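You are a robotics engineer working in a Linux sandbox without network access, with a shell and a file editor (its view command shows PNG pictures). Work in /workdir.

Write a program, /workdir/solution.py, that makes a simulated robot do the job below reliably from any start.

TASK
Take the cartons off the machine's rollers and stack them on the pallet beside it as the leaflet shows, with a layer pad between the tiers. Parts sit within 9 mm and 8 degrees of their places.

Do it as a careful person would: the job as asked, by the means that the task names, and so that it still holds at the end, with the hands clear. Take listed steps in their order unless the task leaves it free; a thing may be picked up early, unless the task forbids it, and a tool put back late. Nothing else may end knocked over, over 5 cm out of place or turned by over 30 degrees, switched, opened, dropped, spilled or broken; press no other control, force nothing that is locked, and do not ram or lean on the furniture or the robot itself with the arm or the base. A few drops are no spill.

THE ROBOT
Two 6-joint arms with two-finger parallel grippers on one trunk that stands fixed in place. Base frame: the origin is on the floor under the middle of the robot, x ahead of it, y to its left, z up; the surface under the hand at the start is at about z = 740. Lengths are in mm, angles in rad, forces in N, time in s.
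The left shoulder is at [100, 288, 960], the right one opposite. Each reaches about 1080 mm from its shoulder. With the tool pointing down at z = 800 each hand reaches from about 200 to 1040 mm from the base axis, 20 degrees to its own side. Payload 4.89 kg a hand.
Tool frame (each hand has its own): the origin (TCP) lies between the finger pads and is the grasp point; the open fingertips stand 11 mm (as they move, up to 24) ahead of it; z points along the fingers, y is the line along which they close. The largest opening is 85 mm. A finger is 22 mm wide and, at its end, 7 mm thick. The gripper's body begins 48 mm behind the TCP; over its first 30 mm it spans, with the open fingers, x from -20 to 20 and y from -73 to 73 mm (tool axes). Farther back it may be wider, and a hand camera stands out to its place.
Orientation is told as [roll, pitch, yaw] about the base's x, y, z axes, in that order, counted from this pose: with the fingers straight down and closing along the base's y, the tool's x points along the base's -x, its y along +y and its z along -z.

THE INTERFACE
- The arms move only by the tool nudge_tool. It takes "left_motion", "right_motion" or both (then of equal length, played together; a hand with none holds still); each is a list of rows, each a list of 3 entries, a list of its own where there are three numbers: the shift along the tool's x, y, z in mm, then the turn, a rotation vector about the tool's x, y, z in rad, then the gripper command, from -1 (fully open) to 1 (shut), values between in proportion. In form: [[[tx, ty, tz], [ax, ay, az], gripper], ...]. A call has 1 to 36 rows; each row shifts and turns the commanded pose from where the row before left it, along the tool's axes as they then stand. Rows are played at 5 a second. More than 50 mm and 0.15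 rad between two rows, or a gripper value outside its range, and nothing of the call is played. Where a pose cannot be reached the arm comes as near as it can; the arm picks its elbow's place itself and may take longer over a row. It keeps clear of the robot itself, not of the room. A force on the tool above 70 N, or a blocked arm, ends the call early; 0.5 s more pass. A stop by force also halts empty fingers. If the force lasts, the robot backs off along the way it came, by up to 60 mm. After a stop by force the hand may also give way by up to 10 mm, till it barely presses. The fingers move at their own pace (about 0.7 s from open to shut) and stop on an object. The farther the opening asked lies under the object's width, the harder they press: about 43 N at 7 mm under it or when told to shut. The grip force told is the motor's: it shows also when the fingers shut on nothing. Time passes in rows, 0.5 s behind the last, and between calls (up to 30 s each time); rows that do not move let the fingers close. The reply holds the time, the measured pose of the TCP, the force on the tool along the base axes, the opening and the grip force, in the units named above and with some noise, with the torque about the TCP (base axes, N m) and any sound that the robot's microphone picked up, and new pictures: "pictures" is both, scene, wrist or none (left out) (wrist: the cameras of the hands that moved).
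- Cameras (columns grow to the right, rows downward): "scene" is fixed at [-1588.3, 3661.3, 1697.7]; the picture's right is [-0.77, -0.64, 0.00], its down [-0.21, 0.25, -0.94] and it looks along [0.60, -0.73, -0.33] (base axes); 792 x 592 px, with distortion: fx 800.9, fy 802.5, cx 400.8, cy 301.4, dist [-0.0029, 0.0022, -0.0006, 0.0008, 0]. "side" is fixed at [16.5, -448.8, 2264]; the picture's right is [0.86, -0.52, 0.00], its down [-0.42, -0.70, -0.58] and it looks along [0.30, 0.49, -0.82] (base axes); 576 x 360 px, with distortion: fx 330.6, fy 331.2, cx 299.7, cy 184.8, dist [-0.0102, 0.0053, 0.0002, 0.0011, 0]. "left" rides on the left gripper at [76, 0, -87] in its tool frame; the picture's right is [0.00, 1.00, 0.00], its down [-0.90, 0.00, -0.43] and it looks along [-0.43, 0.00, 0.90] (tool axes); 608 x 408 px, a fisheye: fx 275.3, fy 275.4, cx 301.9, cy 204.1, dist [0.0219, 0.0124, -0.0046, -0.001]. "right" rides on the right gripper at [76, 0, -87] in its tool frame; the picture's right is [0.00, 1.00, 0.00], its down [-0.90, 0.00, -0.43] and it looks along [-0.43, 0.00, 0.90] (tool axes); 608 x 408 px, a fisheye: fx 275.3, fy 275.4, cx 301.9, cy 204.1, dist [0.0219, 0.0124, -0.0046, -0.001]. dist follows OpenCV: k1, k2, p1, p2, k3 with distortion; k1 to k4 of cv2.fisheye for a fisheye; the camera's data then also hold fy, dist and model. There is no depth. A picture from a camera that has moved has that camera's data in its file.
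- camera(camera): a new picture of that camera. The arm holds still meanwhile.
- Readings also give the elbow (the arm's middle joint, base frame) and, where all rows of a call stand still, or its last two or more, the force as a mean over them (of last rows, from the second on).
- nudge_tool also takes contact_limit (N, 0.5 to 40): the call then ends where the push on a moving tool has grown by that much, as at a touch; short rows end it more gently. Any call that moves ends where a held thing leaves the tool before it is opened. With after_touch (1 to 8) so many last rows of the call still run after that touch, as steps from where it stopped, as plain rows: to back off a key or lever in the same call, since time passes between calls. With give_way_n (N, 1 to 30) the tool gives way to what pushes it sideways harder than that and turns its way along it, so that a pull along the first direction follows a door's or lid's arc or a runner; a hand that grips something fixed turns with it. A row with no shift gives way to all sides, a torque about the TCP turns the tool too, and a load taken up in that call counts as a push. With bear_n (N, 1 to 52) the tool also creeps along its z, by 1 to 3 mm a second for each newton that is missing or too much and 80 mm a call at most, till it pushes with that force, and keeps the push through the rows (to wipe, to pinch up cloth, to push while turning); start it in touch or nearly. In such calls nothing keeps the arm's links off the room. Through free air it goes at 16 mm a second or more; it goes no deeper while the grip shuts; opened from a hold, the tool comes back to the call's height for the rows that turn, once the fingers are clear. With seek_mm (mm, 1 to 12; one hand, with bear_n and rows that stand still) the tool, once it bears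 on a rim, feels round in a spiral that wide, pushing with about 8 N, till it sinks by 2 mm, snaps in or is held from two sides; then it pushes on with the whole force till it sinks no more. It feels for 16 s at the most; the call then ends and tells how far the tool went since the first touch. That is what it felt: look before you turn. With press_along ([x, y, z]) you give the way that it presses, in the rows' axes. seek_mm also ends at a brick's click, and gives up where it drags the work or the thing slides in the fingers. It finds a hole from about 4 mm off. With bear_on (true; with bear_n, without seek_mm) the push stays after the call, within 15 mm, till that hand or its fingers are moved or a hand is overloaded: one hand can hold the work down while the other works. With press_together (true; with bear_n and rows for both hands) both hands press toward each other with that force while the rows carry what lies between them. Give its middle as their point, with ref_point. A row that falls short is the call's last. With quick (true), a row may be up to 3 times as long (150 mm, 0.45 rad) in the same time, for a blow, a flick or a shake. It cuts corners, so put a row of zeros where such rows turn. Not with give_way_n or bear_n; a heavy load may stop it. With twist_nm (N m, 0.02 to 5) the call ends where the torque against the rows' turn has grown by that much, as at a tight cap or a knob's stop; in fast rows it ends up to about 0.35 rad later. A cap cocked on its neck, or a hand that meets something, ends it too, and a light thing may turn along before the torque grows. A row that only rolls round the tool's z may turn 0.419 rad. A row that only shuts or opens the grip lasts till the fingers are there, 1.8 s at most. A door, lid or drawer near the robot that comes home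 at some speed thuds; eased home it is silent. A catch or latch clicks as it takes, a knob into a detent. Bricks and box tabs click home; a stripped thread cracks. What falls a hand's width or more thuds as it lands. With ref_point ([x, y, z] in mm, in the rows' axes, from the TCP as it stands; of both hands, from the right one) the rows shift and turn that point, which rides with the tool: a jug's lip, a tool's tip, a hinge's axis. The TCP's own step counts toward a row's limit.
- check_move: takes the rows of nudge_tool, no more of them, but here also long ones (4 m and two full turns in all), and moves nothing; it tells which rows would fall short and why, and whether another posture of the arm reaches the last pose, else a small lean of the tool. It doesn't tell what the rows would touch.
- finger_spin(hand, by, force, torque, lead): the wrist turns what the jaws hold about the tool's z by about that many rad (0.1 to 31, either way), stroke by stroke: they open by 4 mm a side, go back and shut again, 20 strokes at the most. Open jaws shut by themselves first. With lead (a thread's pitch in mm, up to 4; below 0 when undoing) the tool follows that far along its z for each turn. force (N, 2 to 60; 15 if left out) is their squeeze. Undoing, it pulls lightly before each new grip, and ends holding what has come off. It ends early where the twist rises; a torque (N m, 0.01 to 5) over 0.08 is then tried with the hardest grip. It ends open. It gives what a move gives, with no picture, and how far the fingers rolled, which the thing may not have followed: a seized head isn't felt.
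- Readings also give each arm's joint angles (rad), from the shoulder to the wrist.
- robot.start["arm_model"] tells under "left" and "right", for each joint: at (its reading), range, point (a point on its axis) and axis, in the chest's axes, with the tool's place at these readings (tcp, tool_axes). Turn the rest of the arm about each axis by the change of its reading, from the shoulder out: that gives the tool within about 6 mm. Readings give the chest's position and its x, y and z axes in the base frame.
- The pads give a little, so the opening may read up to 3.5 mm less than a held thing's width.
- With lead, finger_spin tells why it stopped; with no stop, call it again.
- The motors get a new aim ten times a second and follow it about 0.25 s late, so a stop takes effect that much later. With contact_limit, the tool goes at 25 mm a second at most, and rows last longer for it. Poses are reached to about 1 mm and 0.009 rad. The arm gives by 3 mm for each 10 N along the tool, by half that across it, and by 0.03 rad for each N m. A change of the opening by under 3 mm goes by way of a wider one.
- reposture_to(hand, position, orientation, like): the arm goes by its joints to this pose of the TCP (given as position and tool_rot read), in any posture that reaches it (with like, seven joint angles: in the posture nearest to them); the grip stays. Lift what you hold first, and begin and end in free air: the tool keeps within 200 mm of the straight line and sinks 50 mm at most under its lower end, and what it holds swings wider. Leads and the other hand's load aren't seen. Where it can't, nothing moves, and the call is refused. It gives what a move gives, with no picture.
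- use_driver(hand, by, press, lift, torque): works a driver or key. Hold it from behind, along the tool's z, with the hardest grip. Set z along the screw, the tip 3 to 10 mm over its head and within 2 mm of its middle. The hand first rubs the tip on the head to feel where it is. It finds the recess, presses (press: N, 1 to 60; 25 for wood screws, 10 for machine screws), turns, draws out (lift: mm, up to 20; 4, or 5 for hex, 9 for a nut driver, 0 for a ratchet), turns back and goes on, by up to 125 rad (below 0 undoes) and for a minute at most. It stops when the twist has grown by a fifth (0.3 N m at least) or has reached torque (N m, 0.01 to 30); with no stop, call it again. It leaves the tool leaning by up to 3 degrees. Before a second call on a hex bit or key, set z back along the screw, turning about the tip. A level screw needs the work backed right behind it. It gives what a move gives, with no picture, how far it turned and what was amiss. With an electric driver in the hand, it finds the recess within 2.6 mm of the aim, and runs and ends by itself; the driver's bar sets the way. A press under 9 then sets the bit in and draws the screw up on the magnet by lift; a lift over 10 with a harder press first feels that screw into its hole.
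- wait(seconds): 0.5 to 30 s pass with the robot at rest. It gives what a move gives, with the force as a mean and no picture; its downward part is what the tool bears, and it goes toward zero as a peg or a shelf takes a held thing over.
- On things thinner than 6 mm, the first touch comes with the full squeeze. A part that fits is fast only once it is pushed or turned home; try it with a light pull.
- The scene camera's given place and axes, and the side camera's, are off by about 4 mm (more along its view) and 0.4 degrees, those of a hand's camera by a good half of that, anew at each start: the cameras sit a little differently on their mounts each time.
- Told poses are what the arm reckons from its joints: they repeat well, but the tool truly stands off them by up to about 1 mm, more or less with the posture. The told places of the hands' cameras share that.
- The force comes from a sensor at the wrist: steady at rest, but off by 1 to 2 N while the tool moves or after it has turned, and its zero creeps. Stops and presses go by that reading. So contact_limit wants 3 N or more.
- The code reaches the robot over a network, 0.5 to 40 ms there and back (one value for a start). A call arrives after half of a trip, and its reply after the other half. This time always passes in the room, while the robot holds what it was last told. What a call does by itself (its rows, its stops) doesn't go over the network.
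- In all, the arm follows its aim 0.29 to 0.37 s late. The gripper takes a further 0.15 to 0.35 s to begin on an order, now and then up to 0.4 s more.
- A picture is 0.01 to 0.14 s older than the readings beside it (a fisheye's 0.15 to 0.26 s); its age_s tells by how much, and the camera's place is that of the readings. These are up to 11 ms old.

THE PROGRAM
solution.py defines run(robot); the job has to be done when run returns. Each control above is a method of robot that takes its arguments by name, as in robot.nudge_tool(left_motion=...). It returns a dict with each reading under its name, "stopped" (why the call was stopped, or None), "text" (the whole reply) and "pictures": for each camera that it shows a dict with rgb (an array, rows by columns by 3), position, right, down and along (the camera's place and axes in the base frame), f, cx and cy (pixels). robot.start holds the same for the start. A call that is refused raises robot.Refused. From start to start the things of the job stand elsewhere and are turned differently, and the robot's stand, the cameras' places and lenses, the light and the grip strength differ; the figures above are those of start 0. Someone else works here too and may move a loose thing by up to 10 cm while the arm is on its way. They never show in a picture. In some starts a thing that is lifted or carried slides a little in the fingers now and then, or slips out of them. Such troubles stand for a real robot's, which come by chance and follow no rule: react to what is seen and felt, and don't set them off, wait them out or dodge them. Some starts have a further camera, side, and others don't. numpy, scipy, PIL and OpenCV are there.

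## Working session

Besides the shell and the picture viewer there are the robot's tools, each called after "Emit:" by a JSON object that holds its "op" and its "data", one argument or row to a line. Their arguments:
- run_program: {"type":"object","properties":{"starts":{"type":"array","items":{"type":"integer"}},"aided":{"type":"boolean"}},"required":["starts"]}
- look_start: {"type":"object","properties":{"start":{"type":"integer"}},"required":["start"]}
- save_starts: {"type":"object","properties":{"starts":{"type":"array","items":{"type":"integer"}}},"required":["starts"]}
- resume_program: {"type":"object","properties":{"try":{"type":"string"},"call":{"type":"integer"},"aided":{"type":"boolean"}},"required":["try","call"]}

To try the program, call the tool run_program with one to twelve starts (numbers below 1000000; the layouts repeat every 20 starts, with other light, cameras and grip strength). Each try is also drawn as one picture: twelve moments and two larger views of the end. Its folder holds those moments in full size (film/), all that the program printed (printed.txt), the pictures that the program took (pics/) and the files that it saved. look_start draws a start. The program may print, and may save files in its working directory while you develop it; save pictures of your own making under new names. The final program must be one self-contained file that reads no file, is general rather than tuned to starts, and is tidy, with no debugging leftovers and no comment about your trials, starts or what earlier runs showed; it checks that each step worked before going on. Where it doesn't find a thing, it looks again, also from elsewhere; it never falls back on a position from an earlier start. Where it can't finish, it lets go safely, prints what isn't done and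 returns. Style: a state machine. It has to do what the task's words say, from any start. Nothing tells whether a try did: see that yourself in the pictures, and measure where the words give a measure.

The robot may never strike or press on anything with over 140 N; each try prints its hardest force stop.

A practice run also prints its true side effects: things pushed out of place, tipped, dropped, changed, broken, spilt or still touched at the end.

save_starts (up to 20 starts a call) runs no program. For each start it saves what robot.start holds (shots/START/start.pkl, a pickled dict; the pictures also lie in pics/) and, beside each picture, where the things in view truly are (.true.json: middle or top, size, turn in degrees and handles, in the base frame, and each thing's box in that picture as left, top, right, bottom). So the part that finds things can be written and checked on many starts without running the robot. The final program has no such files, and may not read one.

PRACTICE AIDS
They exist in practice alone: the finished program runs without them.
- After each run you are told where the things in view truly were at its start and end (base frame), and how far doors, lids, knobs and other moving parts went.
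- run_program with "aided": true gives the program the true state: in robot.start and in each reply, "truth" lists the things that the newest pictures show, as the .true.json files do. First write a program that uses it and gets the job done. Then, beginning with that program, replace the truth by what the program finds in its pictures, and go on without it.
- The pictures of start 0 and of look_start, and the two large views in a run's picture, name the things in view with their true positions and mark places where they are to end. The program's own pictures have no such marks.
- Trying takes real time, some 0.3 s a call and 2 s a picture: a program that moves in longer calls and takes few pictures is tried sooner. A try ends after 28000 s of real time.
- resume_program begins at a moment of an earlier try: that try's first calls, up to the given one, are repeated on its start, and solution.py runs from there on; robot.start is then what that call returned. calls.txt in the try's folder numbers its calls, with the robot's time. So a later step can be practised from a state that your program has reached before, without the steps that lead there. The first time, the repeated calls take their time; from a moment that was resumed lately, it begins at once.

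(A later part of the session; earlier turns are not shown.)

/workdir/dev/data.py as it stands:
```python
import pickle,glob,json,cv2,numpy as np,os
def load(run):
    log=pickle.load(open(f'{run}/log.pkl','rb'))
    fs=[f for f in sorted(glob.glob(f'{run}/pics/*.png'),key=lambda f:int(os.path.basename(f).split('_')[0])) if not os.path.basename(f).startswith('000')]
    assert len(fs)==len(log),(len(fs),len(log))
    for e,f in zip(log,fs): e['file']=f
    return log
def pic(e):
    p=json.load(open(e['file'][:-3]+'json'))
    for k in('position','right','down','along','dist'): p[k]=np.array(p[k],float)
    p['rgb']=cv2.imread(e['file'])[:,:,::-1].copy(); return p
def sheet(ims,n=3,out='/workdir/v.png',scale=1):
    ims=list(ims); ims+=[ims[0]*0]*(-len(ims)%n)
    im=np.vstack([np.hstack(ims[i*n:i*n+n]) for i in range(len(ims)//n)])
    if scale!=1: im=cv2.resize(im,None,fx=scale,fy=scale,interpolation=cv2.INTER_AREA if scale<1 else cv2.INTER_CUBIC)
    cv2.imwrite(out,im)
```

```bash
cd /workdir && cat src/e_arm.py src/f_plan.py
```

```text
# ---------------------------------------------------------------- moving


class Dropped(Exception):
    """The held part has left the fingers."""


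class Blocked(Exception):
    """The arm met something, or could not get where it was sent."""


class Arm:
    def __init__(self, robot, name):
        self.robot, self.name = robot, name
        self.side = 1 if name == 'left' else -1
        self.mount, self.wood = np.eye(4), 0.0      # the camera's offset, and how warm the pallet looks to it
        self.command = -1.0
        self.holding = False
        self.retreat = None                         # after a stop: a pose a little way back
        self.move_in(0.0)
        self.read(robot.start)

    def move_in(self, pallet_y):
        """Fix where the wall on the right of the station is, and where the arm waits."""
        self.wall = pallet_y + WALL_Y
        self.home = tool_pose([430, 560 if self.side > 0 else pallet_y - 390, 1090, 0, 0, 0])

    def covers(self, tools):
        """Whether the arm gets to these tool poses, with its forearm well off the wall."""
        within, joints = posture(self.side, tools)
        return within & (joints[..., 1].min(-1) > self.wall + 100)

    def read(self, reply):
        turn = Rotation.from_euler('xyz', reply[self.name + '_tool_rot']).as_rotvec()
        self.tool = pose(reply[self.name + '_position'], turn) @ FINGERS_DOWN
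        self.opening = float(np.clip(reply[self.name + '_opening'], 0, OPEN))

    def rows(self, poses):
        rows = []
        for a, b in zip([self.tool] + poses, poses):
            rows.append([place(inverse(a) @ b).tolist(), turn_between(a, b).tolist(), self.command])
        return rows

    def reaches(self, waypoints):
        """Ask the robot whether it could go through these poses."""
        poses, stances = [], [stance(tool) for tool in [self.tool, *waypoints]]
        for a, b in zip(stances, stances[1:]):
            poses += list(tool_pose(np.linspace(a, b, 2 + int(np.linalg.norm((b - a)[3:]) / 0.8))[1:]))
        return 'fall short' not in self.robot.check_move(**{self.name + '_motion': self.rows(poses)})['text']

    def move(self, waypoints, step=45.0, touch=None):
        """Go through the poses. With touch (N) it ends at a contact, and tells whether there was one."""
        poses, heading = [], np.zeros(3)
        for a, b in zip([self.tool, *waypoints], waypoints):
            way = place(b) - place(a)
            if touch is None and way @ heading < 0.5 * np.linalg.norm(way) * np.linalg.norm(heading):
                poses.append(a)
            poses += list(between(a, b, step, 0.14))
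            heading = way
        options = {} if touch is None else {'contact_limit': touch}
        trail = np.array([self.tool] + poses)
        for first in range(0, len(poses), 34):
            some = poses[first:first + 34]
            some = list(between(self.tool, some[0], 49, 0.149)) + some[1:]
            reply = self.robot.nudge_tool(**{self.name + '_motion': self.rows(some)}, **options)
            self.read(reply)
            stopped = reply['stopped'] or ''
            if self.holding and ('left the tool' in stopped or self.opening < 8):
                raise Dropped
            if touch is not None and 'as was asked' in stopped:
                return True
            if stopped or distance(self.tool, some[-1]) > 6 or np.linalg.norm(turn_between(self.tool, some[-1])) > 0.06:
                self.retreat = trail[max(np.argmin(distance(trail, self.tool)) - 2, 0)]
                raise Blocked(stopped or 'the hand did not get to its aim')
        return False

    def wipe(self, waypoints, force):
        """Go through the poses while pressing straight down with that force (N)."""
        poses = [self.tool] * 4
        for goal in waypoints:
            poses += list(between(poses[-1], goal, 12, 0.1))
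        reply = self.robot.nudge_tool(**{self.name + '_motion': self.rows(poses)}, bear_n=force,
                                      press_along=(-self.tool[2, :3]).tolist())
        self.read(reply)
        if reply['stopped']:
            raise Blocked(reply['stopped'])

    def swing_home(self):
        """Go home by the joints, in whatever posture gets there."""
        self.read(self.robot.reposture_to(hand=self.name, position=place(self.home).tolist(), orientation=[0, 0, 0]))

    def aim_fingers(self, opening):
        """The fingers go to this opening along with the next move."""
        self.command = float(np.clip(1 - opening / (OPEN / 2), -1, 1))

    def set_fingers(self, opening):
        self.aim_fingers(opening)
        self.read(self.robot.nudge_tool(**{self.name + '_motion': self.rows([self.tool])}))

    def look(self):
        """A picture from the hand's camera, once the arm has come to rest."""
        self.read(self.robot.wait(seconds=0.5))
        if self.holding and self.opening < 8:
            raise Dropped
        return self.view(self.robot.camera(camera=self.name))

    def view(self, reply):
        return View(reply['pictures'][self.name], self.tool, self.opening, self.mount, self.wood)


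def route(start, goals, points, relief, margin):
    """Tool poses that lead from start through the goals (stances), as low as keeps the points over the relief.

    The way rises no sooner and sinks no later than it must, and ends above the last goal.
    """
    nodes = [stance(start)]
    for goal in goals:
        way = goal - nodes[-1]
        count = int(np.ceil(max(np.linalg.norm(way[:2]) / 32, np.linalg.norm(way[3:]) / 0.13, 1)))
        nodes += list(np.linspace(nodes[-1], goal, count + 1)[1:])
    nodes = np.array(nodes)
    swept = np.linspace(nodes[:-1], nodes[1:], 5)
    least = (swept[..., 2] + relief.rise(tool_pose(swept), points)).max(0) + margin
    least = np.maximum(np.r_[nodes[0, 2], least], np.r_[least, nodes[-1, 2]])
    nodes[:, 2] = np.minimum(np.maximum.accumulate(least), np.maximum.accumulate(least[::-1])[::-1])
    return list(tool_pose(nodes))


def viewpoint(arm, target, range_, yaw, lean=0.0):
    """A tool pose within reach from which the hand's camera has the target in the clear part of its picture."""
    tool = tool_pose([0, 0, 0, 0, -lean, yaw])
    offset = tool[:3, :3] @ (np.array([76, 0, -87]) + range_ * np.array([-0.16, 0, 0.99]))
    tool = shifted(tool, target - offset)
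    home = np.array([520, 300 * arm.side, tool[2, 3]])
    tools = shifted(tool, np.outer(np.linspace(0, 1, 21), home - place(tool)))
    return tools[np.argmax(arm.covers(tools) & arm.covers(shifted(tools, 40 * UP)))]


# ---------------------------------------------------------------- planning a grasp

HOVER = 80.0
PRESS_OPENING = 18.0
LANE_Y = 143.0          # a carton drawn along this line beside the pallet keeps to the roller bed's flank


def carton_grasps(part):
    """Tool poses that pinch the carton, with the width between the fingers and a cost for each."""
    half, axes = part.shape.half, part.frame[:3, :3]
    tools, widths, costs = [], [], []
    for across, other in ((1, 2), (2, 1)):
        for closing in np.outer((-1, 1), axes[:, across]):
            if abs(closing[2]) > 0.8:
                continue
            down = closing * closing[2] - UP
            down /= np.linalg.norm(down)
            steepest = np.eye(4)
            steepest[:3, :3] = np.transpose([np.cross(closing, down), closing, down])
            square = wrap(np.arctan2(axes[:, 0] @ steepest[:3, 0], axes[:, 0] @ down), np.pi / 2)
            leans = np.unique(np.round(np.r_[np.arange(-0.9, 0.91, 0.15), square, square / 2], 2))
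            lean, offset, back = grid(leans, (0, -14, 14, -25, 25, -38, 38), (10, 15, 21, 27)).T
            some = steepest @ pose(turn=np.outer(lean, (0, 1, 0)))
            some[:, :3, 3] = place(part.frame) + np.outer(offset, axes[:, 0]) - back[:, None] * some[:, :3, 2]
            pinch = np.abs(place(inverse(part.frame) @ some @ pose((0, 0, 10))))
            good = (pinch[:, 0] < half[0] - 10) & (pinch[:, other] < half[other] - 7)
            hanging = np.linalg.norm((place(some @ pose((0, 0, 8))) - place(part.frame))[:, :2], axis=1)
            tools.append(some[good])
            widths.append(np.full(good.sum(), 2 * half[across]))
            costs.append((np.abs(offset) / 50 + hanging / 60 + (back - 10) / 30)[good])
    return np.concatenate(tools), np.concatenate(widths), np.concatenate(costs)


def pad_grasps(part):
    """The same for a pad, which is taken by its knob."""
    yaw, lean = grid(np.arange(8) * np.pi / 4, (0, -0.3, 0.3, -0.6, 0.6)).T
    tools = part.frame @ level(0, 0, 14, yaw) @ pose(turn=np.outer(lean, (0, 1, 0)))
    tools = tools @ level(0, 0, 14 + 2 * np.abs(lean)) @ FINGERS_DOWN
    return tools, np.full(len(tools), 2 * KNOB_RADIUS), 0.3 * np.abs(np.sin(2 * yaw)) + np.abs(lean)


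class Plan:
    """How one arm takes a part (pick, opened so wide) and where it puts it (target).

    With shifts, the fingertips instead go to pick and slide the part along by these: from its top, or from behind.
    """

    def __init__(self, arm, part, pick, width, opening, target, shifts=(), from_behind=False):
        self.arm, self.part, self.width = arm, part, width
        self.pick, self.opening, self.target = pick, opening, target
        self.shifts, self.from_behind = shifts, from_behind
        self.hold = self.planned_hold = inverse(pick) @ part.frame
        self.setbacks = 0

    @property
    def put(self):
        return self.target @ inverse(self.hold)


class Planner:
    """Finds grasps and places for one part and one arm that are within reach and clear of everything else."""

    def __init__(self, world, arm, part):
        self.world, self.arm, self.part = world, arm, part
        self.blocks = world.obstacles(part)
        self.hand = functools.cache(hand_points)

    def reachable(self, tools):
        return self.arm.covers(tools) & self.arm.covers(backed_off(tools, HOVER))

    def opening_at(self, tool, frame, width, gaps):
        """The widest of these gaps beside the part with which the hand gets in, shuts and gets out, as an opening."""
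        own, shut = [block.moved(frame) for block in self.part.shape.blocks], apply(tool, self.hand(width + 4))
        if clearance(posture(self.arm.side, tool)[1], self.blocks) < 58 or clearance(shut, own + self.blocks) < 0:
            return None
        for gap in gaps:
            opening = min(width + 2 * gap, OPEN)
            points = apply(backed_off(tool, np.array([0, 15, 40])), self.hand(opening)).reshape(-1, 3)
            if clearance(points, self.blocks) > min(2.5, gap / 2) and clearance(points, own) > 1:
                return opening
        return None

    def pick_opening(self, tool, width):
        return self.opening_at(tool, self.part.frame, width, (15, 8) if self.part.shape is PAD else (9, 6, 4, 2.5))

    def put_opening(self, tool, target, width):
        return self.opening_at(tool, target, width, (12, 6) if self.part.shape is PAD else (7, 4.5, 2.5))

    def room(self, targets, riders=np.zeros((0, 3))):
        """How much room each target, all of them on one level, leaves round the part and the points riding on it."""
        rim = apply(targets, np.r_[self.part.shape.blocks[0].skin(12), riders])
        ground = rim[..., 2].min()
        return clearance(rim, [block for block in self.blocks if block.skin(1e4)[:, 2].max() > ground + 3])

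    def entry(self, plan):
        """A small sideways shift for the way down that keeps the part and the fingers well off the neighbours."""
        shifts = grid((-3, 0, 3), (-3, 0, 3), (0,))
        room = self.room(shifted(plan.target, shifts), apply(inverse(plan.hold), hand_points(plan.width)))
        return shifts[np.argmax(np.minimum(room, 7) - 0.1 * np.linalg.norm(shifts, axis=1))]

    def with_twins(self, targets, costs):
        twins = level(0, 0, 0, np.arange(0, 2 * np.pi - 0.1, self.part.shape.symmetry))
        return (targets[:, None] @ twins).reshape(-1, 4, 4), np.repeat(costs, len(twins))

    def slots(self, free):
        """The place in the stack that the part is already near, or else the next one, eased round its neighbours."""
        slot = min(free, key=self.part.error)
        if self.part.error(slot) > 30:
            slot = free[0]
        shifts = grid(np.arange(-5, 6), np.arange(-5, 6), (0,))
        targets = shifted(slot, shifts)
        room = self.room(targets)
        costs = np.linalg.norm(shifts, axis=1) + 2 * np.maximum(2.5 - room, 0)
        best = [index for index in np.argsort(costs) if room[index] > 0.8][:1]
        return self.with_twins(targets[best], np.zeros(len(best)))

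    def spare_places(self, roll=0.0, on_end=False):
        """Free places off the pallet for putting the part down for a while: right side up, rolled, or on its end."""
        shape = self.part.shape
        attitude = pose(turn=(0, np.pi / 2, 0) if on_end else (roll, 0, 0))
        table = np.r_[grid(np.arange(-160, 121, 40), (610, 640), (TABLE_Z,)),
                      grid(np.arange(-140, 101, 40), np.arange(-440, -200, 45), (TABLE_Z,))]
        rollers = grid(np.arange(-135, 101, 33), np.arange(225, 470, 30), (ROLLERS_Z,))
        spots = table if on_end or shape is PAD else np.r_[rollers, table]
        yaws = np.arange(8) * np.pi / 4 if on_end else np.array([0, np.pi / 2])
        x, y, z = np.repeat(spots, len(yaws), 0).T
        targets = level(x, y, z + shape.half @ np.abs(attitude[2, :3]), np.tile(yaws, len(spots)))
        targets = self.world.origin @ targets @ attitude
        targets = np.concatenate([targets[z == ground][self.room(targets[z == ground]) > (50 if on_end or roll else 24)]
                                  for ground in np.unique(z)])
        crowding = sum(distance(targets, other.frame) < 150
                       for other in self.world.others(self.part) if self.world.stray(other))
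        return self.with_twins(targets, distance(targets, self.part.frame) / 300 + crowding)

    def places_on_end(self):
        """The places for standing a carton on end from which the arm can take it again to lay it right side up."""
        targets, costs = self.spare_places(on_end=True)
        lean, yaw = grid((-0.8, 0.8), (0, np.pi)).T
        picks = targets[:, None] @ pose(turn=np.outer(lean, (0, 1, 0))) @ level(0, 0, 20, yaw) @ FINGERS_DOWN
        good = lean_of(picks) < 1
        for shift in ((30, 0, 0), (-30, 0, 0)):
            good &= self.reachable(shifted(picks, shift))
        turn = np.where(good, np.abs(yaw_of(picks)), np.inf).min(1)
        return targets[good.any(1)], (costs + 0.2 * turn)[good.any(1)]

    def cheapest(self, targets, holds, costs, most_lean):
        """Pairs of a target and a hold, by their indices, that the arm reaches: the cheapest first."""
        puts = targets[0][:, None] @ inverse(holds)
        t, h = np.nonzero(lean_of(puts) < most_lean)
        puts = puts[t, h]
        costs = costs[h] + targets[1][t] + lean_of(puts) + 0.15 * np.abs(yaw_of(puts) + 0.3 * self.arm.side)
        order = np.argsort(costs)[:60000]
        order = order[self.reachable(puts[order])] if len(order) else order
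        return zip(t[order], h[order], puts[order])

    def plan(self, targets, most_lean):
        """The best way to take the part to one of the targets (poses and costs), or None."""
        part = self.part
        picks, widths, costs = (pad_grasps if part.shape is PAD else carton_grasps)(part)
        good = self.reachable(picks) & (lean_of(picks) < 1.15)
        picks, widths, costs = picks[good], widths[good], costs[good]
        costs = costs + lean_of(picks) + 0.15 * np.abs(yaw_of(picks)) + part.failures_at(picks)
        openings, tested, refused = {}, 0, 0
        for t, h, put in self.cheapest(targets, inverse(picks) @ part.frame, costs, most_lean):
            if h not in openings:
                openings[h] = self.pick_opening(picks[h], widths[h])
            if openings[h] is None:
                continue
            tested += 1
            if self.put_opening(put, targets[0][t], widths[h]):
                if self.arm.reaches([backed_off(picks[h], HOVER), picks[h], backed_off(put, HOVER), put]):
                    return Plan(self.arm, part, picks[h], widths[h], openings[h], targets[0][t])
                refused += 1
            if tested > 1500 or refused > 12:
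                break
        return None

    def plan_spare(self):
        """A way to put the part down right side up, somewhere else off the pallet."""
        targets, costs = self.spare_places()
        elsewhere = distance(targets, self.part.frame) > 30
        return self.plan((targets[elsewhere], costs[elsewhere]), 0.95)

    def plan_on_end(self):
        """A way to stand a carton that has rolled over on its end, from where it can be laid right side up."""
        if self.part.shape is PAD or tilt_of(self.part.frame) < 0.6:
            return None
        targets, costs = self.places_on_end()
        new = mismatch(targets, self.part.frame, np.pi, 55) > 30
        return self.plan((targets[new], costs[new]), 0.95)

    def plan_aside(self):
        """A way to bring a carton that has rolled over, just as it lies, to where the hand can lean as it likes."""
        roll = np.pi / 2 * np.rint(np.arctan2(*self.part.frame[2, 1:3]) / (np.pi / 2))
        if self.part.shape is PAD or roll == 0:
            return None
        targets, _ = self.spare_places(roll)
        targets = targets[distance(targets, self.part.frame) > 80]
        return self.plan((targets, distance(targets, pose((580, 330 * self.arm.side, 800))) / 100), 0.95)

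    def plan_slide(self):
        """A way to slide a carton that the fingers can't get round to where they can, or None."""
        part = self.part
        upright = np.abs(part.frame[2, :3])
        if part.shape is PAD:
            return None
        face = 1 + np.argmax(upright[1:])
        top = level(*place(part.frame) + part.shape.half[face] / max(upright[face], 0.7) * UP,
                    np.arctan2(part.frame[1, 0], part.frame[0, 0]))
        ways = self.ways_clear(top) if upright[face] > 0.9 else ()
        if self.world.in_lane(part):
            lane = self.ways_out_of_lane(top)
            wedged = upright[face] < 0.995
            ways = itertools.chain(lane[::-1] if (part.nudges + wedged) % 2 else lane, ways)
        hand = self.hand(PRESS_OPENING)
        for spot, corners, from_behind in ways:
            shifts = np.linspace(np.r_[[(0, 0, 0)], corners[:-1]], corners, 12).reshape(-1, 3)
            for press in self.presses(shifted(top, spot)):
                tools = shifted(press, shifts)
                if (not part.failures_at(tools[-1]) and self.reachable(tools).all()
                        and clearance(apply(tools, hand), self.blocks).min() > 3
                        and not (from_behind and clearance(apply(press, hand), part.blocks()) < 3)):
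                    target = shifted(part.frame, corners[-1])
                    return Plan(self.arm, part, press, 0, PRESS_OPENING, target, list(corners), from_behind)
        return None

    def ways_out_of_lane(self, top):
        """The ways to get a carton out of the lane: towed by its front end, or pushed from behind."""
        world = self.world
        x, _, z = world.local(top)
        front = place(top) - 30 * np.sign(top[:3, 0] @ world.origin[:3, 0]) * top[:3, 0]
        corners = np.array([world.at(*corner, z) for corner in ((x - 34, LANE_Y), (-200, LANE_Y), (-205, 105))])
        behind, out = (world.at(middle + 86, 129, PALLET_Z - 2) for middle in (x, -173))
        tow, push = (front - place(top), corners - front, False), (behind - place(top), np.array([out - behind]), True)
        return [tow, push] if x > -150 else [tow]

    def ways_clear(self, top):
        """Ways over level ground, across the carton, along it and across again, after which it can be pinched.

        Each comes with the spot to press on, which is on the trailing side so that nothing tips.
        """
        part = self.part
        picks, widths, costs = carton_grasps(part)
        simple = [k for k in np.argsort(costs + lean_of(picks))[:40] if self.reachable(picks[k])][:8]
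        relief = Relief(self.blocks, -2)
        feet = grid((-25, 25), (-8, 8), (apply(part.frame, part.shape.hull)[:, 2].min() - top[2, 3],))

        def pinchable(shift):
            return any(self.opening_at(shifted(picks[k], shift), shifted(part.frame, shift), widths[k], (7,))
                       for k in simple)
        if pinchable(np.zeros(3)):
            return
        ways = grid((0, 15, -15, 28, -28, 50, -50), np.arange(-210, 211, 30), (0, 25, -25))
        for first, along, last in sorted(ways.tolist(), key=lambda way: np.abs(way) @ (1, 1, 1.2))[1:]:
            corners = np.array([(0, 0), (0, first), (along, first), (along, first + last)]) @ top[:3, :2].T
            shifts = np.linspace(corners[:-1], corners[1:], 20).reshape(-1, 3)
            path = shifted(part.frame, shifts[np.linalg.norm(shifts, axis=1) > 5])
            if (relief.rise(path, part.shape.hull).max() < 3 and pinchable(corners[-1])
                    and min(relief.rise(shifted(top, shifts), foot[None]).min() for foot in feet) > -9):
                yield top[:3, :2] @ (0, -8 * np.sign(first or last)), corners[1:], False

    @staticmethod
    def presses(spot):
        """Tool poses with both fingertips on this spot, the most upright first."""
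        yaw, lean = grid(np.arange(4) * np.pi / 2, (0, 0.25, -0.25, 0.5, -0.5, 0.7, -0.7)).T
        tools = spot @ level(0, 0, 0, yaw) @ pose(turn=np.outer(lean, (0, 1, 0)))
        tools = tools @ level(-11 * np.sign(lean), 0, tip_length(PRESS_OPENING)) @ FINGERS_DOWN
        return tools[np.argsort(lean_of(tools) + 0.05 * np.abs(yaw_of(tools)))]

    def retarget(self, plan, keep):
        """Where to put the part as it now sits in the fingers: at its target if it is to keep that and can, else at
        a spare place, flat or on end, or else on what is under it."""
        choices = [lambda: (plan.target[None], np.zeros(1))] * keep + [self.spare_places]
        if self.part.shape is not PAD:
            choices.append(self.places_on_end)
        for choice in choices:
            targets = choice()
            for t, _, put in itertools.islice(self.cheapest(targets, plan.hold[None], np.zeros(1), 0.97), 400):
                if self.put_opening(put, targets[0][t], plan.width):
                    return targets[0][t]
        return Relief(self.blocks).rest((self.arm.tool @ plan.hold)[None], self.part.shape.hull)[0]
```

```bash
cd /workdir && cat src/g_job.py
```

```text
# ---------------------------------------------------------------- the job


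class State(enum.Enum):
    FIND_PALLET = enum.auto()
    SURVEY = enum.auto()
    CHOOSE = enum.auto()
    APPROACH = enum.auto()
    GRASP = enum.auto()
    CARRY = enum.auto()
    SET_DOWN = enum.auto()
    RELEASE = enum.auto()
    INSPECT = enum.auto()
    CHECK_LAYER = enum.auto()
    SEARCH = enum.auto()
    DRAG = enum.auto()
    SHOVE = enum.auto()
    RECOVER = enum.auto()
    FINISH = enum.auto()
    DONE = enum.auto()


# How often the states that may repeat are allowed to run.
LIMITS = {State.SURVEY: 3, State.CHOOSE: 160, State.CARRY: 130, State.SEARCH: 40,
          State.DRAG: 10, State.SHOVE: 6, State.RECOVER: 20}


class Job:
    """The state machine. Each state is the method of its name, and returns the next state."""

    def __init__(self, robot):
        self.robot = robot
        self.left, self.right = Arm(robot, 'left'), Arm(robot, 'right')
        self.arm = self.left        # the arm at work; the other one waits at home
        self.world = self.plan = self.trouble = None
        self.checked = None         # how many parts were in their places when a whole layer was last looked at

    def run(self):
        state, visits = State.FIND_PALLET, collections.Counter()
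        while state is not State.DONE:
            visits[state] += 1
            if visits[state] > LIMITS.get(state, np.inf):
                state = self.give_up('it took too many attempts')
            try:
                state = getattr(self, state.name.lower())()
            except Dropped:
                print(f'The {self.plan.part.shape.name} slipped out of the fingers.')
                self.arm.holding, self.plan.part.lost = False, True
                self.plan.part.frame = self.arm.tool @ self.plan.hold
                state = State.RECOVER
            except (Blocked, self.robot.Refused) as reason:
                print(f'The {self.arm.name} arm stopped: {reason}')
                state = State.DONE if state is State.FINISH else State.RECOVER

    def give_up(self, reason):
        self.trouble = reason
        return State.FINISH

    # ---- ways of getting about

    def way_to(self, tool):
        """A way for the empty hand over all that stands about; high enough for whatever is not found yet."""
        world, points = self.world, hand_points(OPEN)
        if len(world.others()) == sum(NEEDED.values()):
            return route(self.arm.tool, [stance(tool)], points, Relief(world.obstacles(), 14), 25) + [tool]
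        anywhere = Box((-240, -575, 600), (195, 720, 860), world.origin)
        return route(self.arm.tool, [stance(tool)], points, Relief(world.obstacles() + [anywhere], 40), 70)

    def park(self):
        arm = self.arm
        arm.aim_fingers(OPEN)
        if distance(arm.tool, arm.home) > 10:
            rise = shifted(arm.tool, max(1040 - arm.tool[2, 3], 0) * UP)
            arm.move([rise, *tool_pose(np.linspace(stance(rise), stance(arm.home), 5)[1:])])

    def use(self, arm):
        if arm is not self.arm:
            self.park()
            self.arm = arm

    def look_at(self, targets, range_, angles=((0, 0),)):
        """Pictures of each target from each of these yaws and leans, as far as the arm can take them."""
        views = []
        self.arm.aim_fingers(OPEN)
        for target, (yaw, lean) in itertools.product(targets, angles):
            way = self.way_to(viewpoint(self.arm, target, range_, yaw, lean))
            if self.arm.reaches(way[3::4] + way[-1:]):
                self.arm.move(way)
                views.append(self.arm.look())
        if not views:
            raise Blocked('it could not get to a place to look from')
        return views

    # ---- finding things

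    def find_pallet(self):
        pallet = find_pallet([arm.view(self.robot.start) for arm in (self.left, self.right)])
        self.use(self.right)
        for x, y in ((560, -80), (720, -80), (450, 100)):
            if pallet is None:
                self.arm.move([tool_pose([x, y, 1100, 0, 0, 0])])
                pallet = find_pallet([self.arm.look()])
        if pallet is None:
            return self.give_up('the pallet was not found')
        self.world = World(pallet)
        for arm in (self.left, self.right):
            arm.move_in(pallet[1, 3])
        return State.SURVEY

    def calibrate_camera(self):
        """Learn from the pallet how this hand's camera sits and sees colours, and where the pallet exactly is."""
        top = [self.world.at(0, 0, PALLET_Z)]
        views = self.look_at(top, 340) + self.look_at(top, 270, ((1.5, 0), (-1.5, 0), (0, 0)))
        self.arm.mount, pallet = calibrate(views, self.world.pallet.frame)
        self.arm.wood += Fit(PALLET, [Evidence(view, PALLET) for view in views]).warmth(pallet)
        self.world = World(pallet)

    def survey(self):
        """Calibrate both cameras, and find the pads and the cartons. What is not seen counts as lost."""
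        self.use(self.right)
        self.calibrate_camera()
        pad_views = self.look_at([self.world.at(x, -300, TABLE_Z) for x in (-110, 90)], 340)
        self.use(self.left)
        self.calibrate_camera()
        world, views = self.world, []
        any(world.survey([PAD], pad_views, world.at(-20, -300, 0), (190, 180)) for _ in range(3))
        for spots in (((-120, 270), (60, 270), (60, 410), (-120, 410)), ((-30, 230), (-30, 450), (-30, 340))):
            views += self.look_at([world.at(x, y, 840) for x, y in spots], 230)
            if any(world.survey([BROWN, WHITE], views, world.at(-20, 340, 0), (160, 165)) for _ in range(2)):
                break
        for shape, needed in NEEDED.items():
            for _ in range(needed - sum(part.shape is shape for part in world.parts)):
                world.parts.append(Part(shape, pose(world.at(-20, -300 if shape is PAD else 340, ROLLERS_Z))))
                world.parts[-1].lost = True
        return State.CHOOSE

    def verify(self, views, centre, radius, but=None):
        """Follow the parts in sight round the centre. Tells whether any is lost because it isn't where it was."""
        world, missed = self.world, False
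        for part in sorted(world.others(but), key=lambda part: -part.frame[2, 3]):
            near = np.linalg.norm((place(part.frame) - centre)[:2]) < radius
            if near and not world.covered(part) and world.in_sight(part, views):
                frame = world.follow(part, views)
                if frame is None or (len(views) == 1 and part.error(frame) > 5):
                    part.lost = missed = True
                else:
                    part.frame = frame
        return missed

    def search(self):
        """Look for a lost part from four sides: round where it was last known, then all over the table."""
        world = self.world
        first = next(part for part in world.parts if part.lost)
        last = world.local(first.frame)[:2]
        sweep = sorted(grid((-110, 80), (-420, -210, 0, 210, 400, 590)), key=lambda spot: np.hypot(*(spot - last)))
        for x, y in [last] + sweep:
            self.use(self.arm if abs(y) < 90 else self.left if y > 0 else self.right)
            centre = world.at(x, y, 0)
            centre[2] = Relief(world.blocks(), 40).rise(pose(centre), np.zeros((1, 3))).clip(TABLE_Z, 900) + 10
            views = self.look_at([centre], 210, ((1.5, 0.3), (0, 0.3), (0, -0.4), (-1.5, 0.3)))
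            for _ in range(8):
                found = self.find_lost(views, centre)
                if not self.verify(views, centre, 180) and not found:
                    break
            if not first.lost:
                self.checked = None
                return State.CHOOSE
        return self.give_up(f'a {first.shape.name} was not found')

    def find_lost(self, views, centre):
        """Find one of the lost parts in these views. Tells whether there was one."""
        lost = [part for part in self.world.parts if part.lost]
        finds = [self.world.search(shape, views, centre, (135, 135))
                 for shape in NEEDED if any(part.shape is shape for part in lost)]
        if not any(finds):
            return False
        _, found = max(filter(None, finds), key=lambda find: find[0])
        part = min((part for part in lost if part.shape is found.shape), key=lambda part: part.error(found.frame))
        part.frame, part.lost = found.frame, False
        return True

    # ---- deciding

    def choose(self):
        """Decide which part to move next, and where to."""
        world = self.world
        if any(part.lost for part in world.parts):
            return State.SEARCH
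        shape, free, settled = world.progress()
        layer_done = shape is None or len(free) == (1 if shape is PAD else 4)
        if layer_done and settled and self.checked != len(settled):
            self.checked = len(settled)
            return State.CHECK_LAYER
        if shape is None:
            return State.FINISH
        self.plan = next(filter(None, self.options(shape, free, settled)), None)
        if self.plan:
            return State.APPROACH
        doubtful = [part for part in world.parts if part not in settled and world.stray(part) and part.misses < 4]
        for part in doubtful:
            part.lost, part.misses = True, part.misses + 1
        return State.SEARCH if doubtful else self.give_up(f'no {shape.name} can be taken and laid')

    def options(self, shape, free, settled):
        """Plans, or None where there is none, from the most to the least useful."""
        world = self.world
        movable = sorted((part for part in world.parts if not world.burdened(part)), key=lambda part: -part.frame[2, 3])
        loose = [part for part in movable if part not in settled]
        strays = [part for part in loose if world.stray(part)]
        supply = sorted((part for part in loose if part.shape is shape),
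                        key=lambda part: abs(world.local(part.frame)[1]) + 0.2 * part.frame[0, 3])
        for part in strays:
            ready = part.shape is shape and not any(other is not part and world.over_pallet(other) and
                                                    other.frame[2, 3] > part.frame[2, 3] + 5 for other in strays)
            for planner in self.planners([part]):
                yield planner.plan(planner.slots(free), 0.55) if ready else None
                yield planner.plan_spare()
            for method in (Planner.plan_on_end, Planner.plan_aside, Planner.plan_slide):
                yield from map(method, self.planners([part]))
        yield from map(Planner.plan_spare, self.planners(world.beside(strays, loose)))
        if not any(map(world.over_pallet, strays)):
            yield from (planner.plan(planner.slots(free), 0.55) for planner in self.planners(supply))
            for method in (Planner.plan_spare, Planner.plan_slide):
                yield from map(method, self.planners(supply))
        yield from map(Planner.plan_spare, self.planners(world.beside(strays + supply, movable)))

    def planners(self, parts):
        """For each part, a planner for each arm that may get to it, the nearer one first. That arm is put to work."""
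        for part in parts:
            y = self.world.local(part.frame)[1]
            for arm in (self.right, self.left) if part.shape is PAD or y < -120 else (self.left, self.right):
                if part.frame[1, 3] * arm.side > -300:
                    self.use(arm)
                    yield Planner(self.world, arm, part)

    # ---- moving one part

    def approach(self):
        """Hover over the part, look at it closely, and correct the grasp."""
        arm, plan, part = self.arm, self.plan, self.plan.part
        arm.aim_fingers(plan.opening)
        arm.move(self.way_to(backed_off(plan.pick, HOVER)))
        view = arm.look()
        frame = self.world.follow(part, [view])
        if frame is None and part.misses < 2:
            part.lost, part.misses = True, part.misses + 1
            return State.CHOOSE
        if frame is not None:
            moved, part.frame = part.error(frame), frame
            if moved > 4 and part.misses < 4:
                part.misses += 0.5
                return State.CHOOSE
        if self.verify([view], place(part.frame), 110, but=part):
            return State.CHOOSE
        plan.pick = part.frame @ inverse(plan.hold)
        return State.SHOVE if plan.from_behind else State.DRAG if plan.shifts else State.GRASP

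    def grasp(self):
        arm, plan, part = self.arm, self.plan, self.plan.part
        arm.move([backed_off(plan.pick, 55)])
        if arm.move([plan.pick], touch=6) and distance(arm.tool, plan.pick) > 2.5:
            return self.abandon_grasp(f'The fingers touched something on the way to the {part.shape.name}.')
        arm.set_fingers(0)
        if abs(arm.opening - plan.width) > 4.5:
            return self.abandon_grasp(f'The fingers did not close on the {part.shape.name}.')
        arm.holding = True
        change = self.measure_hold()
        if part.misses < 3 and (change is None or change > (7 if part.flat() else 20)):
            return self.abandon_grasp(f'The {part.shape.name} does not sit in the fingers as planned.')
        part.misses = 0
        return State.CARRY

    def abandon_grasp(self, message):
        print(message)
        arm, part = self.arm, self.plan.part
        arm.holding, part.lost, part.misses = False, True, part.misses + 1
        part.failures.append(self.plan.pick)
        if arm.command > 0.9:
            arm.set_fingers(max(self.plan.opening, arm.opening + 6))
        arm.move([backed_off(arm.tool, HOVER)], step=25)
        return State.CHOOSE

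    def measure_hold(self):
        """See how the part sits in the fingers. Tells how far that has changed, or None if it can't be seen."""
        plan, part = self.plan, self.plan.part
        view = self.arm.look()
        frame = self.world.follow_in_hand(part, view, [plan.hold, plan.planned_hold])
        if frame is None:
            return None
        hold = inverse(view.tool) @ frame
        change = mismatch(hold, plan.hold, part.shape.symmetry, 55)
        plan.hold, part.frame = hold, frame
        return change

    def legs(self, entry):
        """The legs of the way to the target, shifted by entry. Each is a list of stances of the tool."""
        plan, world = self.plan, self.world
        here, put = stance(self.arm.tool), stance(plan.put)
        start, end = world.local(self.arm.tool @ plan.hold), world.local(plan.target)
        over = put + np.r_[entry, 0, 0, 0]
        if np.abs(end[:2]).max() > 100 or plan.part.shape is PAD or start[1] < 150:
            return [[over]]
        # The carton crosses the gap to the pallet end first, so that it could not fall into it.
        yaws = put[5] + wrap(yaw_of(world.origin) + np.pi / 2 - yaw_of(plan.target), np.pi) + np.pi * np.arange(-1, 2)
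        yaw = min(yaws, key=lambda yaw: abs(yaw - here[5]) + abs(yaw - put[5]) + 0.2 * abs(yaw + 1))
        offset = level(0, 0, 0, yaw - put[5])[:2, :2] @ (place(plan.put) - place(plan.target))[:2]
        lane = end[0] + 8 * np.sign(end[0])
        edge, inside = (np.r_[world.at(lane, y, 0)[:2] + offset, put[2:5], yaw] for y in (215, max(end[1], 25)))
        edge[2] = ROLLERS_Z
        return [[edge], [inside, over]]

    def carry(self):
        """Carry the part to its target, low over the ground, and check after each leg that it hasn't slid."""
        arm, plan = self.arm, self.plan
        planner = Planner(self.world, arm, plan.part)
        plan.target = planner.retarget(plan, keep=plan.setbacks < 6)
        relief = Relief(planner.blocks, 8)
        legs = self.legs(planner.entry(plan))
        for leg in legs:
            margin = 28 if leg is legs[-1] else 18
            points = np.r_[hand_points(plan.width), apply(plan.hold, plan.part.shape.hull)]
            way = route(arm.tool, leg, points, relief, margin)
            if not arm.reaches(way[3::4] + way[-1:]):
                way = route(arm.tool, [stance(plan.put)], points, relief, margin)
            arm.move(way, step=33)
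            change = self.measure_hold()
            if (change is None or change > 3) and plan.setbacks < 9:
                print(f'The {plan.part.shape.name} has slid in the fingers.')
                plan.setbacks += 1
                return State.CARRY
        return State.SET_DOWN

    def set_down(self):
        """Lower the part till it is felt to stand."""
        arm, plan = self.arm, self.plan
        put = plan.put
        above = shifted(put, Planner(self.world, arm, plan.part).entry(plan))
        way = [shifted(above, height * UP) for height in (arm.tool[2, 3] - put[2, 3], 9)]
        touched = arm.move(way + [shifted(put, 5 * UP), shifted(put, -9 * UP)], touch=5)
        early = arm.tool[2, 3] - put[2, 3]
        if touched and early > 3.5 and plan.setbacks < 8:
            print(f'The {plan.part.shape.name} touched {early:.0f} mm early.')
            plan.setbacks += 2
            arm.move([shifted(arm.tool, 15 * UP)], step=15)
            self.measure_hold()
            return State.CARRY
        return State.RELEASE

    def release(self):
        arm, plan, part = self.arm, self.plan, self.plan.part
        part.frame = arm.tool @ plan.hold
        if part.error(plan.target) < 10:
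            part.frame = plan.target
        opening = Planner(self.world, arm, part).put_opening(arm.tool, part.frame, plan.width)
        arm.holding = False
        arm.set_fingers(opening or plan.width + 6)
        arm.move([backed_off(arm.tool, 45), backed_off(arm.tool, HOVER + 10)], step=25)
        part.layings += self.world.over_pallet(part)
        return State.INSPECT

    def inspect(self):
        """See where the part has come to lie, and whether its neighbours are still in their places."""
        part, view = self.plan.part, self.arm.look()
        self.verify([view], place(part.frame), 125)
        part.lost = part.lost or not part.flat() or not self.world.in_sight(part, [view])
        return State.CHOOSE

    def check_layer(self):
        """Look at a finished layer as a whole before anything goes on top."""
        top = max(part.frame[2, 3] + part.shape.half[2] for part in self.world.progress()[2])
        centre = self.world.at(0, 0, top)
        self.verify(self.look_at([centre], 220), centre, 125)
        return State.CHOOSE

    # ---- trouble and the end

    def drag(self):
        """Draw a hemmed-in carton clear with the fingertips on its top."""
        arm, plan, part = self.arm, self.plan, self.plan.part
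        part.lost, part.nudges = True, part.nudges + 1
        part.failures.append(shifted(plan.pick, plan.shifts[-1]))
        arm.move([shifted(plan.pick, 25 * UP)], step=25)
        if arm.move([shifted(plan.pick, -15 * UP)], touch=4) and distance(arm.tool, plan.pick) < 13:
            arm.wipe([shifted(arm.tool, shift) for shift in plan.shifts], 9)
            part.frame = plan.target
        arm.move([shifted(arm.tool, HOVER * UP)], step=25)
        return State.CHOOSE

    def shove(self):
        """Push a wedged carton along from behind, as far as it goes easily."""
        arm, plan, part = self.arm, self.plan, self.plan.part
        part.lost, part.nudges = True, part.nudges + 1
        if not arm.move([plan.pick], touch=5):
            arm.move([shifted(plan.pick, plan.shifts[-1])], touch=20)
            part.frame = shifted(part.frame, place(arm.tool) - place(plan.pick))
            arm.move([shifted(arm.tool, -8 * unit(plan.shifts[-1]))])
        arm.move([shifted(arm.tool, HOVER * UP)], step=25)
        return State.CHOOSE

    def recover(self):
        """After a drop or a stop: get the hand clear, then go on from what is seen."""
        arm = self.arm
        if self.world is None:
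            return self.give_up('the arm was stopped')
        if arm.retreat is not None:
            retreat, arm.retreat = arm.retreat, None
            arm.move([retreat], step=25)
        rise = shifted(arm.tool, (25 if arm.holding else 70) * UP)
        homeward = (place(arm.home) - place(rise)) / max(distance(arm.home, rise), 100)
        escape = next((tool for tool in shifted(rise, np.outer((0, 40, 100), homeward)) if arm.reaches([tool])), None)
        if escape is None:
            arm.swing_home()
        else:
            arm.move([escape], step=25)
        if not arm.holding:
            return State.CHOOSE if self.world.parts else State.SURVEY
        self.measure_hold()
        self.plan.setbacks += 3
        return State.CARRY

    def finish(self):
        """Say how it stands, put down what is still held, and take the hand away."""
        arm = self.arm
        if self.trouble:
            done = len(self.world.progress()[2]) if self.world else 0
            print(f'Not done, because {self.trouble}. Of the 14 parts (12 cartons, 2 pads), {done} are in place.')
        else:
            print('The stack is built.')
        if arm.holding:
            arm.holding = False
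            arm.move([shifted(arm.tool, (TABLE_Z + 20 - arm.tool[2, 3]) * UP)], touch=5)
            arm.set_fingers(self.plan.width + 10)
            arm.move([backed_off(arm.tool, HOVER)], step=25)
        self.park()
        return State.DONE


def run(robot):
    Job(robot).run()
```

```bash
cd /workdir && cat dev/lib.py dev/ed.py dev/build.py; ls runs | tail -30; cat dev/show.sh; cat dev/drops.py
```

```text
import sys,glob,time; sys.path.insert(0,'/workdir/dev')
for f in sorted(glob.glob('/workdir/src/[a-z]_*.py')): exec(compile(open(f).read(),f,'exec'))
from data import load,pic,sheet
def toolof(e):
    T=pose(e['p']); T[:3,:3]=e['R']; return T
def viewof(e,mount=np.eye(4)): return View(pic(e),toolof(e),e['open'],mount,e.get('wood',0.13))
def shapeof(t): return {'small brown carton':BROWN,'small white carton':WHITE,'layer pad':PAD,'small pallet':PALLET}[t['name']]
def poseof(t):
    s=shapeof(t); c=list(t['centre'])
    if s is PAD: c[2]=t['foot_top_z'][0]+1.5
    return level(*c,np.radians(t['yaw']+(90 if s is PALLET else 0)))
def draw(v,items,k=2,mask=True):
    im=v.rgb[:,:,::-1].astype(np.uint8).copy()
    if mask: im[~cv2.resize(v.clear.astype(np.uint8),(608,408),interpolation=0).astype(bool),0]=140
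    im=cv2.resize(im,None,fx=k,fy=k,interpolation=cv2.INTER_CUBIC)
    for it in items:
        s,T=it[:2]; ev=Evidence(v,s,*it[2:3]); loc=ev.local(T[None]); cl,w=ev.lines(loc,0.8)
        px=v.pixels(apply(loc[0],s.line_points.reshape(-1,3))).reshape(-1,4,2)
        for p,c,ww in zip(px,cl[0],w[0]):
            if ww>0: cv2.polylines(im,[((p+.5)*k*16-8).astype(np.int32)],False,(0,255,0) if c>.45 else (0,255,255) if c>.25 else (0,0,255),1,cv2.LINE_AA,4)
    return im
SH={s.name:s for s in (BROWN,WHITE,PAD)}
def V(L,i):
    v=viewof(L[i],L[i]['mount']); v.index=i; return v
def worldof(e):
    W=World(e["pallet"])
    for n,f,l in e['parts']:
        W.parts.append(Part(SH[n],f)); W.parts[-1].lost=l
    return W
def near(e,shape,p):
    return min([t for t in e['truth'] if t['name']!='leaflet' and shapeof(t) is shape],key=lambda t:np.linalg.norm(np.array(t['centre'])-p))
np.set_printoptions(precision=1,suppress=True,linewidth=170)
class Ed:
    def __init__(s,p): s.p='/workdir/'+p; s.t=open(s.p).read()
    def rep(s,a,b): assert s.t.count(a)==1,(s.t.count(a),a); s.t=s.t.replace(a,b); return s
    def cut(s,a,b,new):
        i=s.t.index(a); j=s.t.index(b,i+1) if b else len(s.t); s.t=s.t[:i]+new+s.t[j:]; return s
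    def save(s): open(s.p,'w').write(s.t)
import glob,sys
s=''.join(open(f).read() for f in sorted(glob.glob('/workdir/src/[a-z]_*.py')))
for x in sys.argv[1:]: s+=open(f'/workdir/dev/{x}.py').read()
open('/workdir/solution.py','w').write(s); compile(s,'s','exec'); print(s.count('\n'),'lines')
018_start139
019_start120
019_start123
019_start154
019_start155
019_start157
019_start159
020_start157
021_start200
021_start201
021_start202
021_start203
021_start204
021_start205
021_start206
021_start207
021_start208
021_start209
021_start210
021_start211
022_start161
022_start162
022_start163
022_start164
022_start166
022_start172
022_start174
022_start175
022_start177
022_start179
#!/bin/bash
# show.sh RUN T0 T1 : the log between two times, without routine lines
awk -v a=$2 -v b=$3 '$1+0>=a && $1+0<=b' runs/$1/out.txt | grep -v "follow \[[0-9, ]*\] \(brown\|white\|pad\)" | grep -v "^ *[0-9.]* \(CHOOSE\|APPROACH\|GRASP\|CARRY\|SET_DOWN\|RELEASE\|INSPECT\|SEARCH\) call" | grep -v "^ *[0-9.]*   \(dz\|target\)" | cut -c1-${4:-200}

# forced drops (dev only)
import os
_R = np.random.default_rng(int(time.time() * 1000) % 100000 + os.getpid())
H = np.pi / 2
SCEN = {  # pallet (x, y): {settled count: (x, y, yaw, lean)}
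    (635, -32): {1: (0, 131, 0, 0), 6: (-20, 158, 0, 0), 10: (0, -128, 0, 0), 12: (-130, 0, H, 0)},
    (535, -32): {2: (-138, 349, 0, 0), 7: (20, 131, 0, 0), 11: (128, 0, H, 0), 13: (0, 95, 0, 0)},
    (735, -32): {3: (0, 0, 0, 0.8), 4: (0, -130, 0.3, 0), 8: (0, 131, 0, 0), 12: (10, -95, 0, 0)},
    (635, -132): {0: (30, 104, 0, 0), 5: (-95, 0, H, 0), 9: (20, -60, 0.4, 0.3), 11: (-30, 131, 0, 0)},
}
DONE_DROPS = set()
def HOOK(job, st):
    if st is not State.CARRY: return None
    w, arm, plan = job.world, job.arm, job.plan
    n = len([p for p in w.progress()[2] if p is not plan.part])
    if n in DONE_DROPS or np.abs(w.local(plan.target)[:2]).max() > 100: return None
    key = min(SCEN, key=lambda k: np.linalg.norm(place(w.origin)[:2] - k))
    relief = Relief(w.obstacles(plan.part), 4); points = np.r_[hand_points(plan.width + 10), apply(plan.hold, plan.part.shape.hull)]
    if np.linalg.norm(place(w.origin)[:2] - key) < 20:
        if n not in SCEN[key]: return None
        x, y, yaw, lean = SCEN[key][n]
        opts = [level(*w.at(x, y, 700), yaw + k * np.pi) @ pose(turn=(0, lean, 0)) @ inverse(plan.hold) for k in (0, 1)]
        goal = min(opts, key=lambda t: abs(yaw_of(t) + 0.4))
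    else:
        if 'random' not in DEV: DEV['random'] = set(_R.choice(14, 5, replace=False).tolist())
        if n not in DEV['random']: return None
        legs = job.legs(np.zeros(3)); start = tool_pose(legs[0][-1]) if len(legs) > 1 else arm.tool
        way = route(start, legs[-1], points, relief, 28); goal = way[int(_R.uniform(0.1, 0.99) * len(way))]
        if len(legs) > 1 and _R.random() < 0.25:
            way = route(arm.tool, legs[0], points, relief, 18); goal = way[int(_R.uniform(0.3, 0.99) * len(way))]
        goal = shifted(goal @ pose(turn=(0, _R.uniform(-0.5, 0.5), 0)), (0, 0, 0))
    DONE_DROPS.add(n)
    arm.move(route(arm.tool, [stance(goal)], points, relief, 18), step=33)
    low = relief.rest(arm.tool[None], points)[0]
    if np.linalg.norm(place(w.origin)[:2] - key) < 20: arm.move([shifted(low, 3 * UP)], touch=5)
    note('FORCED DROP', n, desc(Part(plan.part.shape, arm.tool @ plan.hold)))
    arm.holding = False; arm.set_fingers(plan.width + 10); arm.holding = True
    raise Dropped
```

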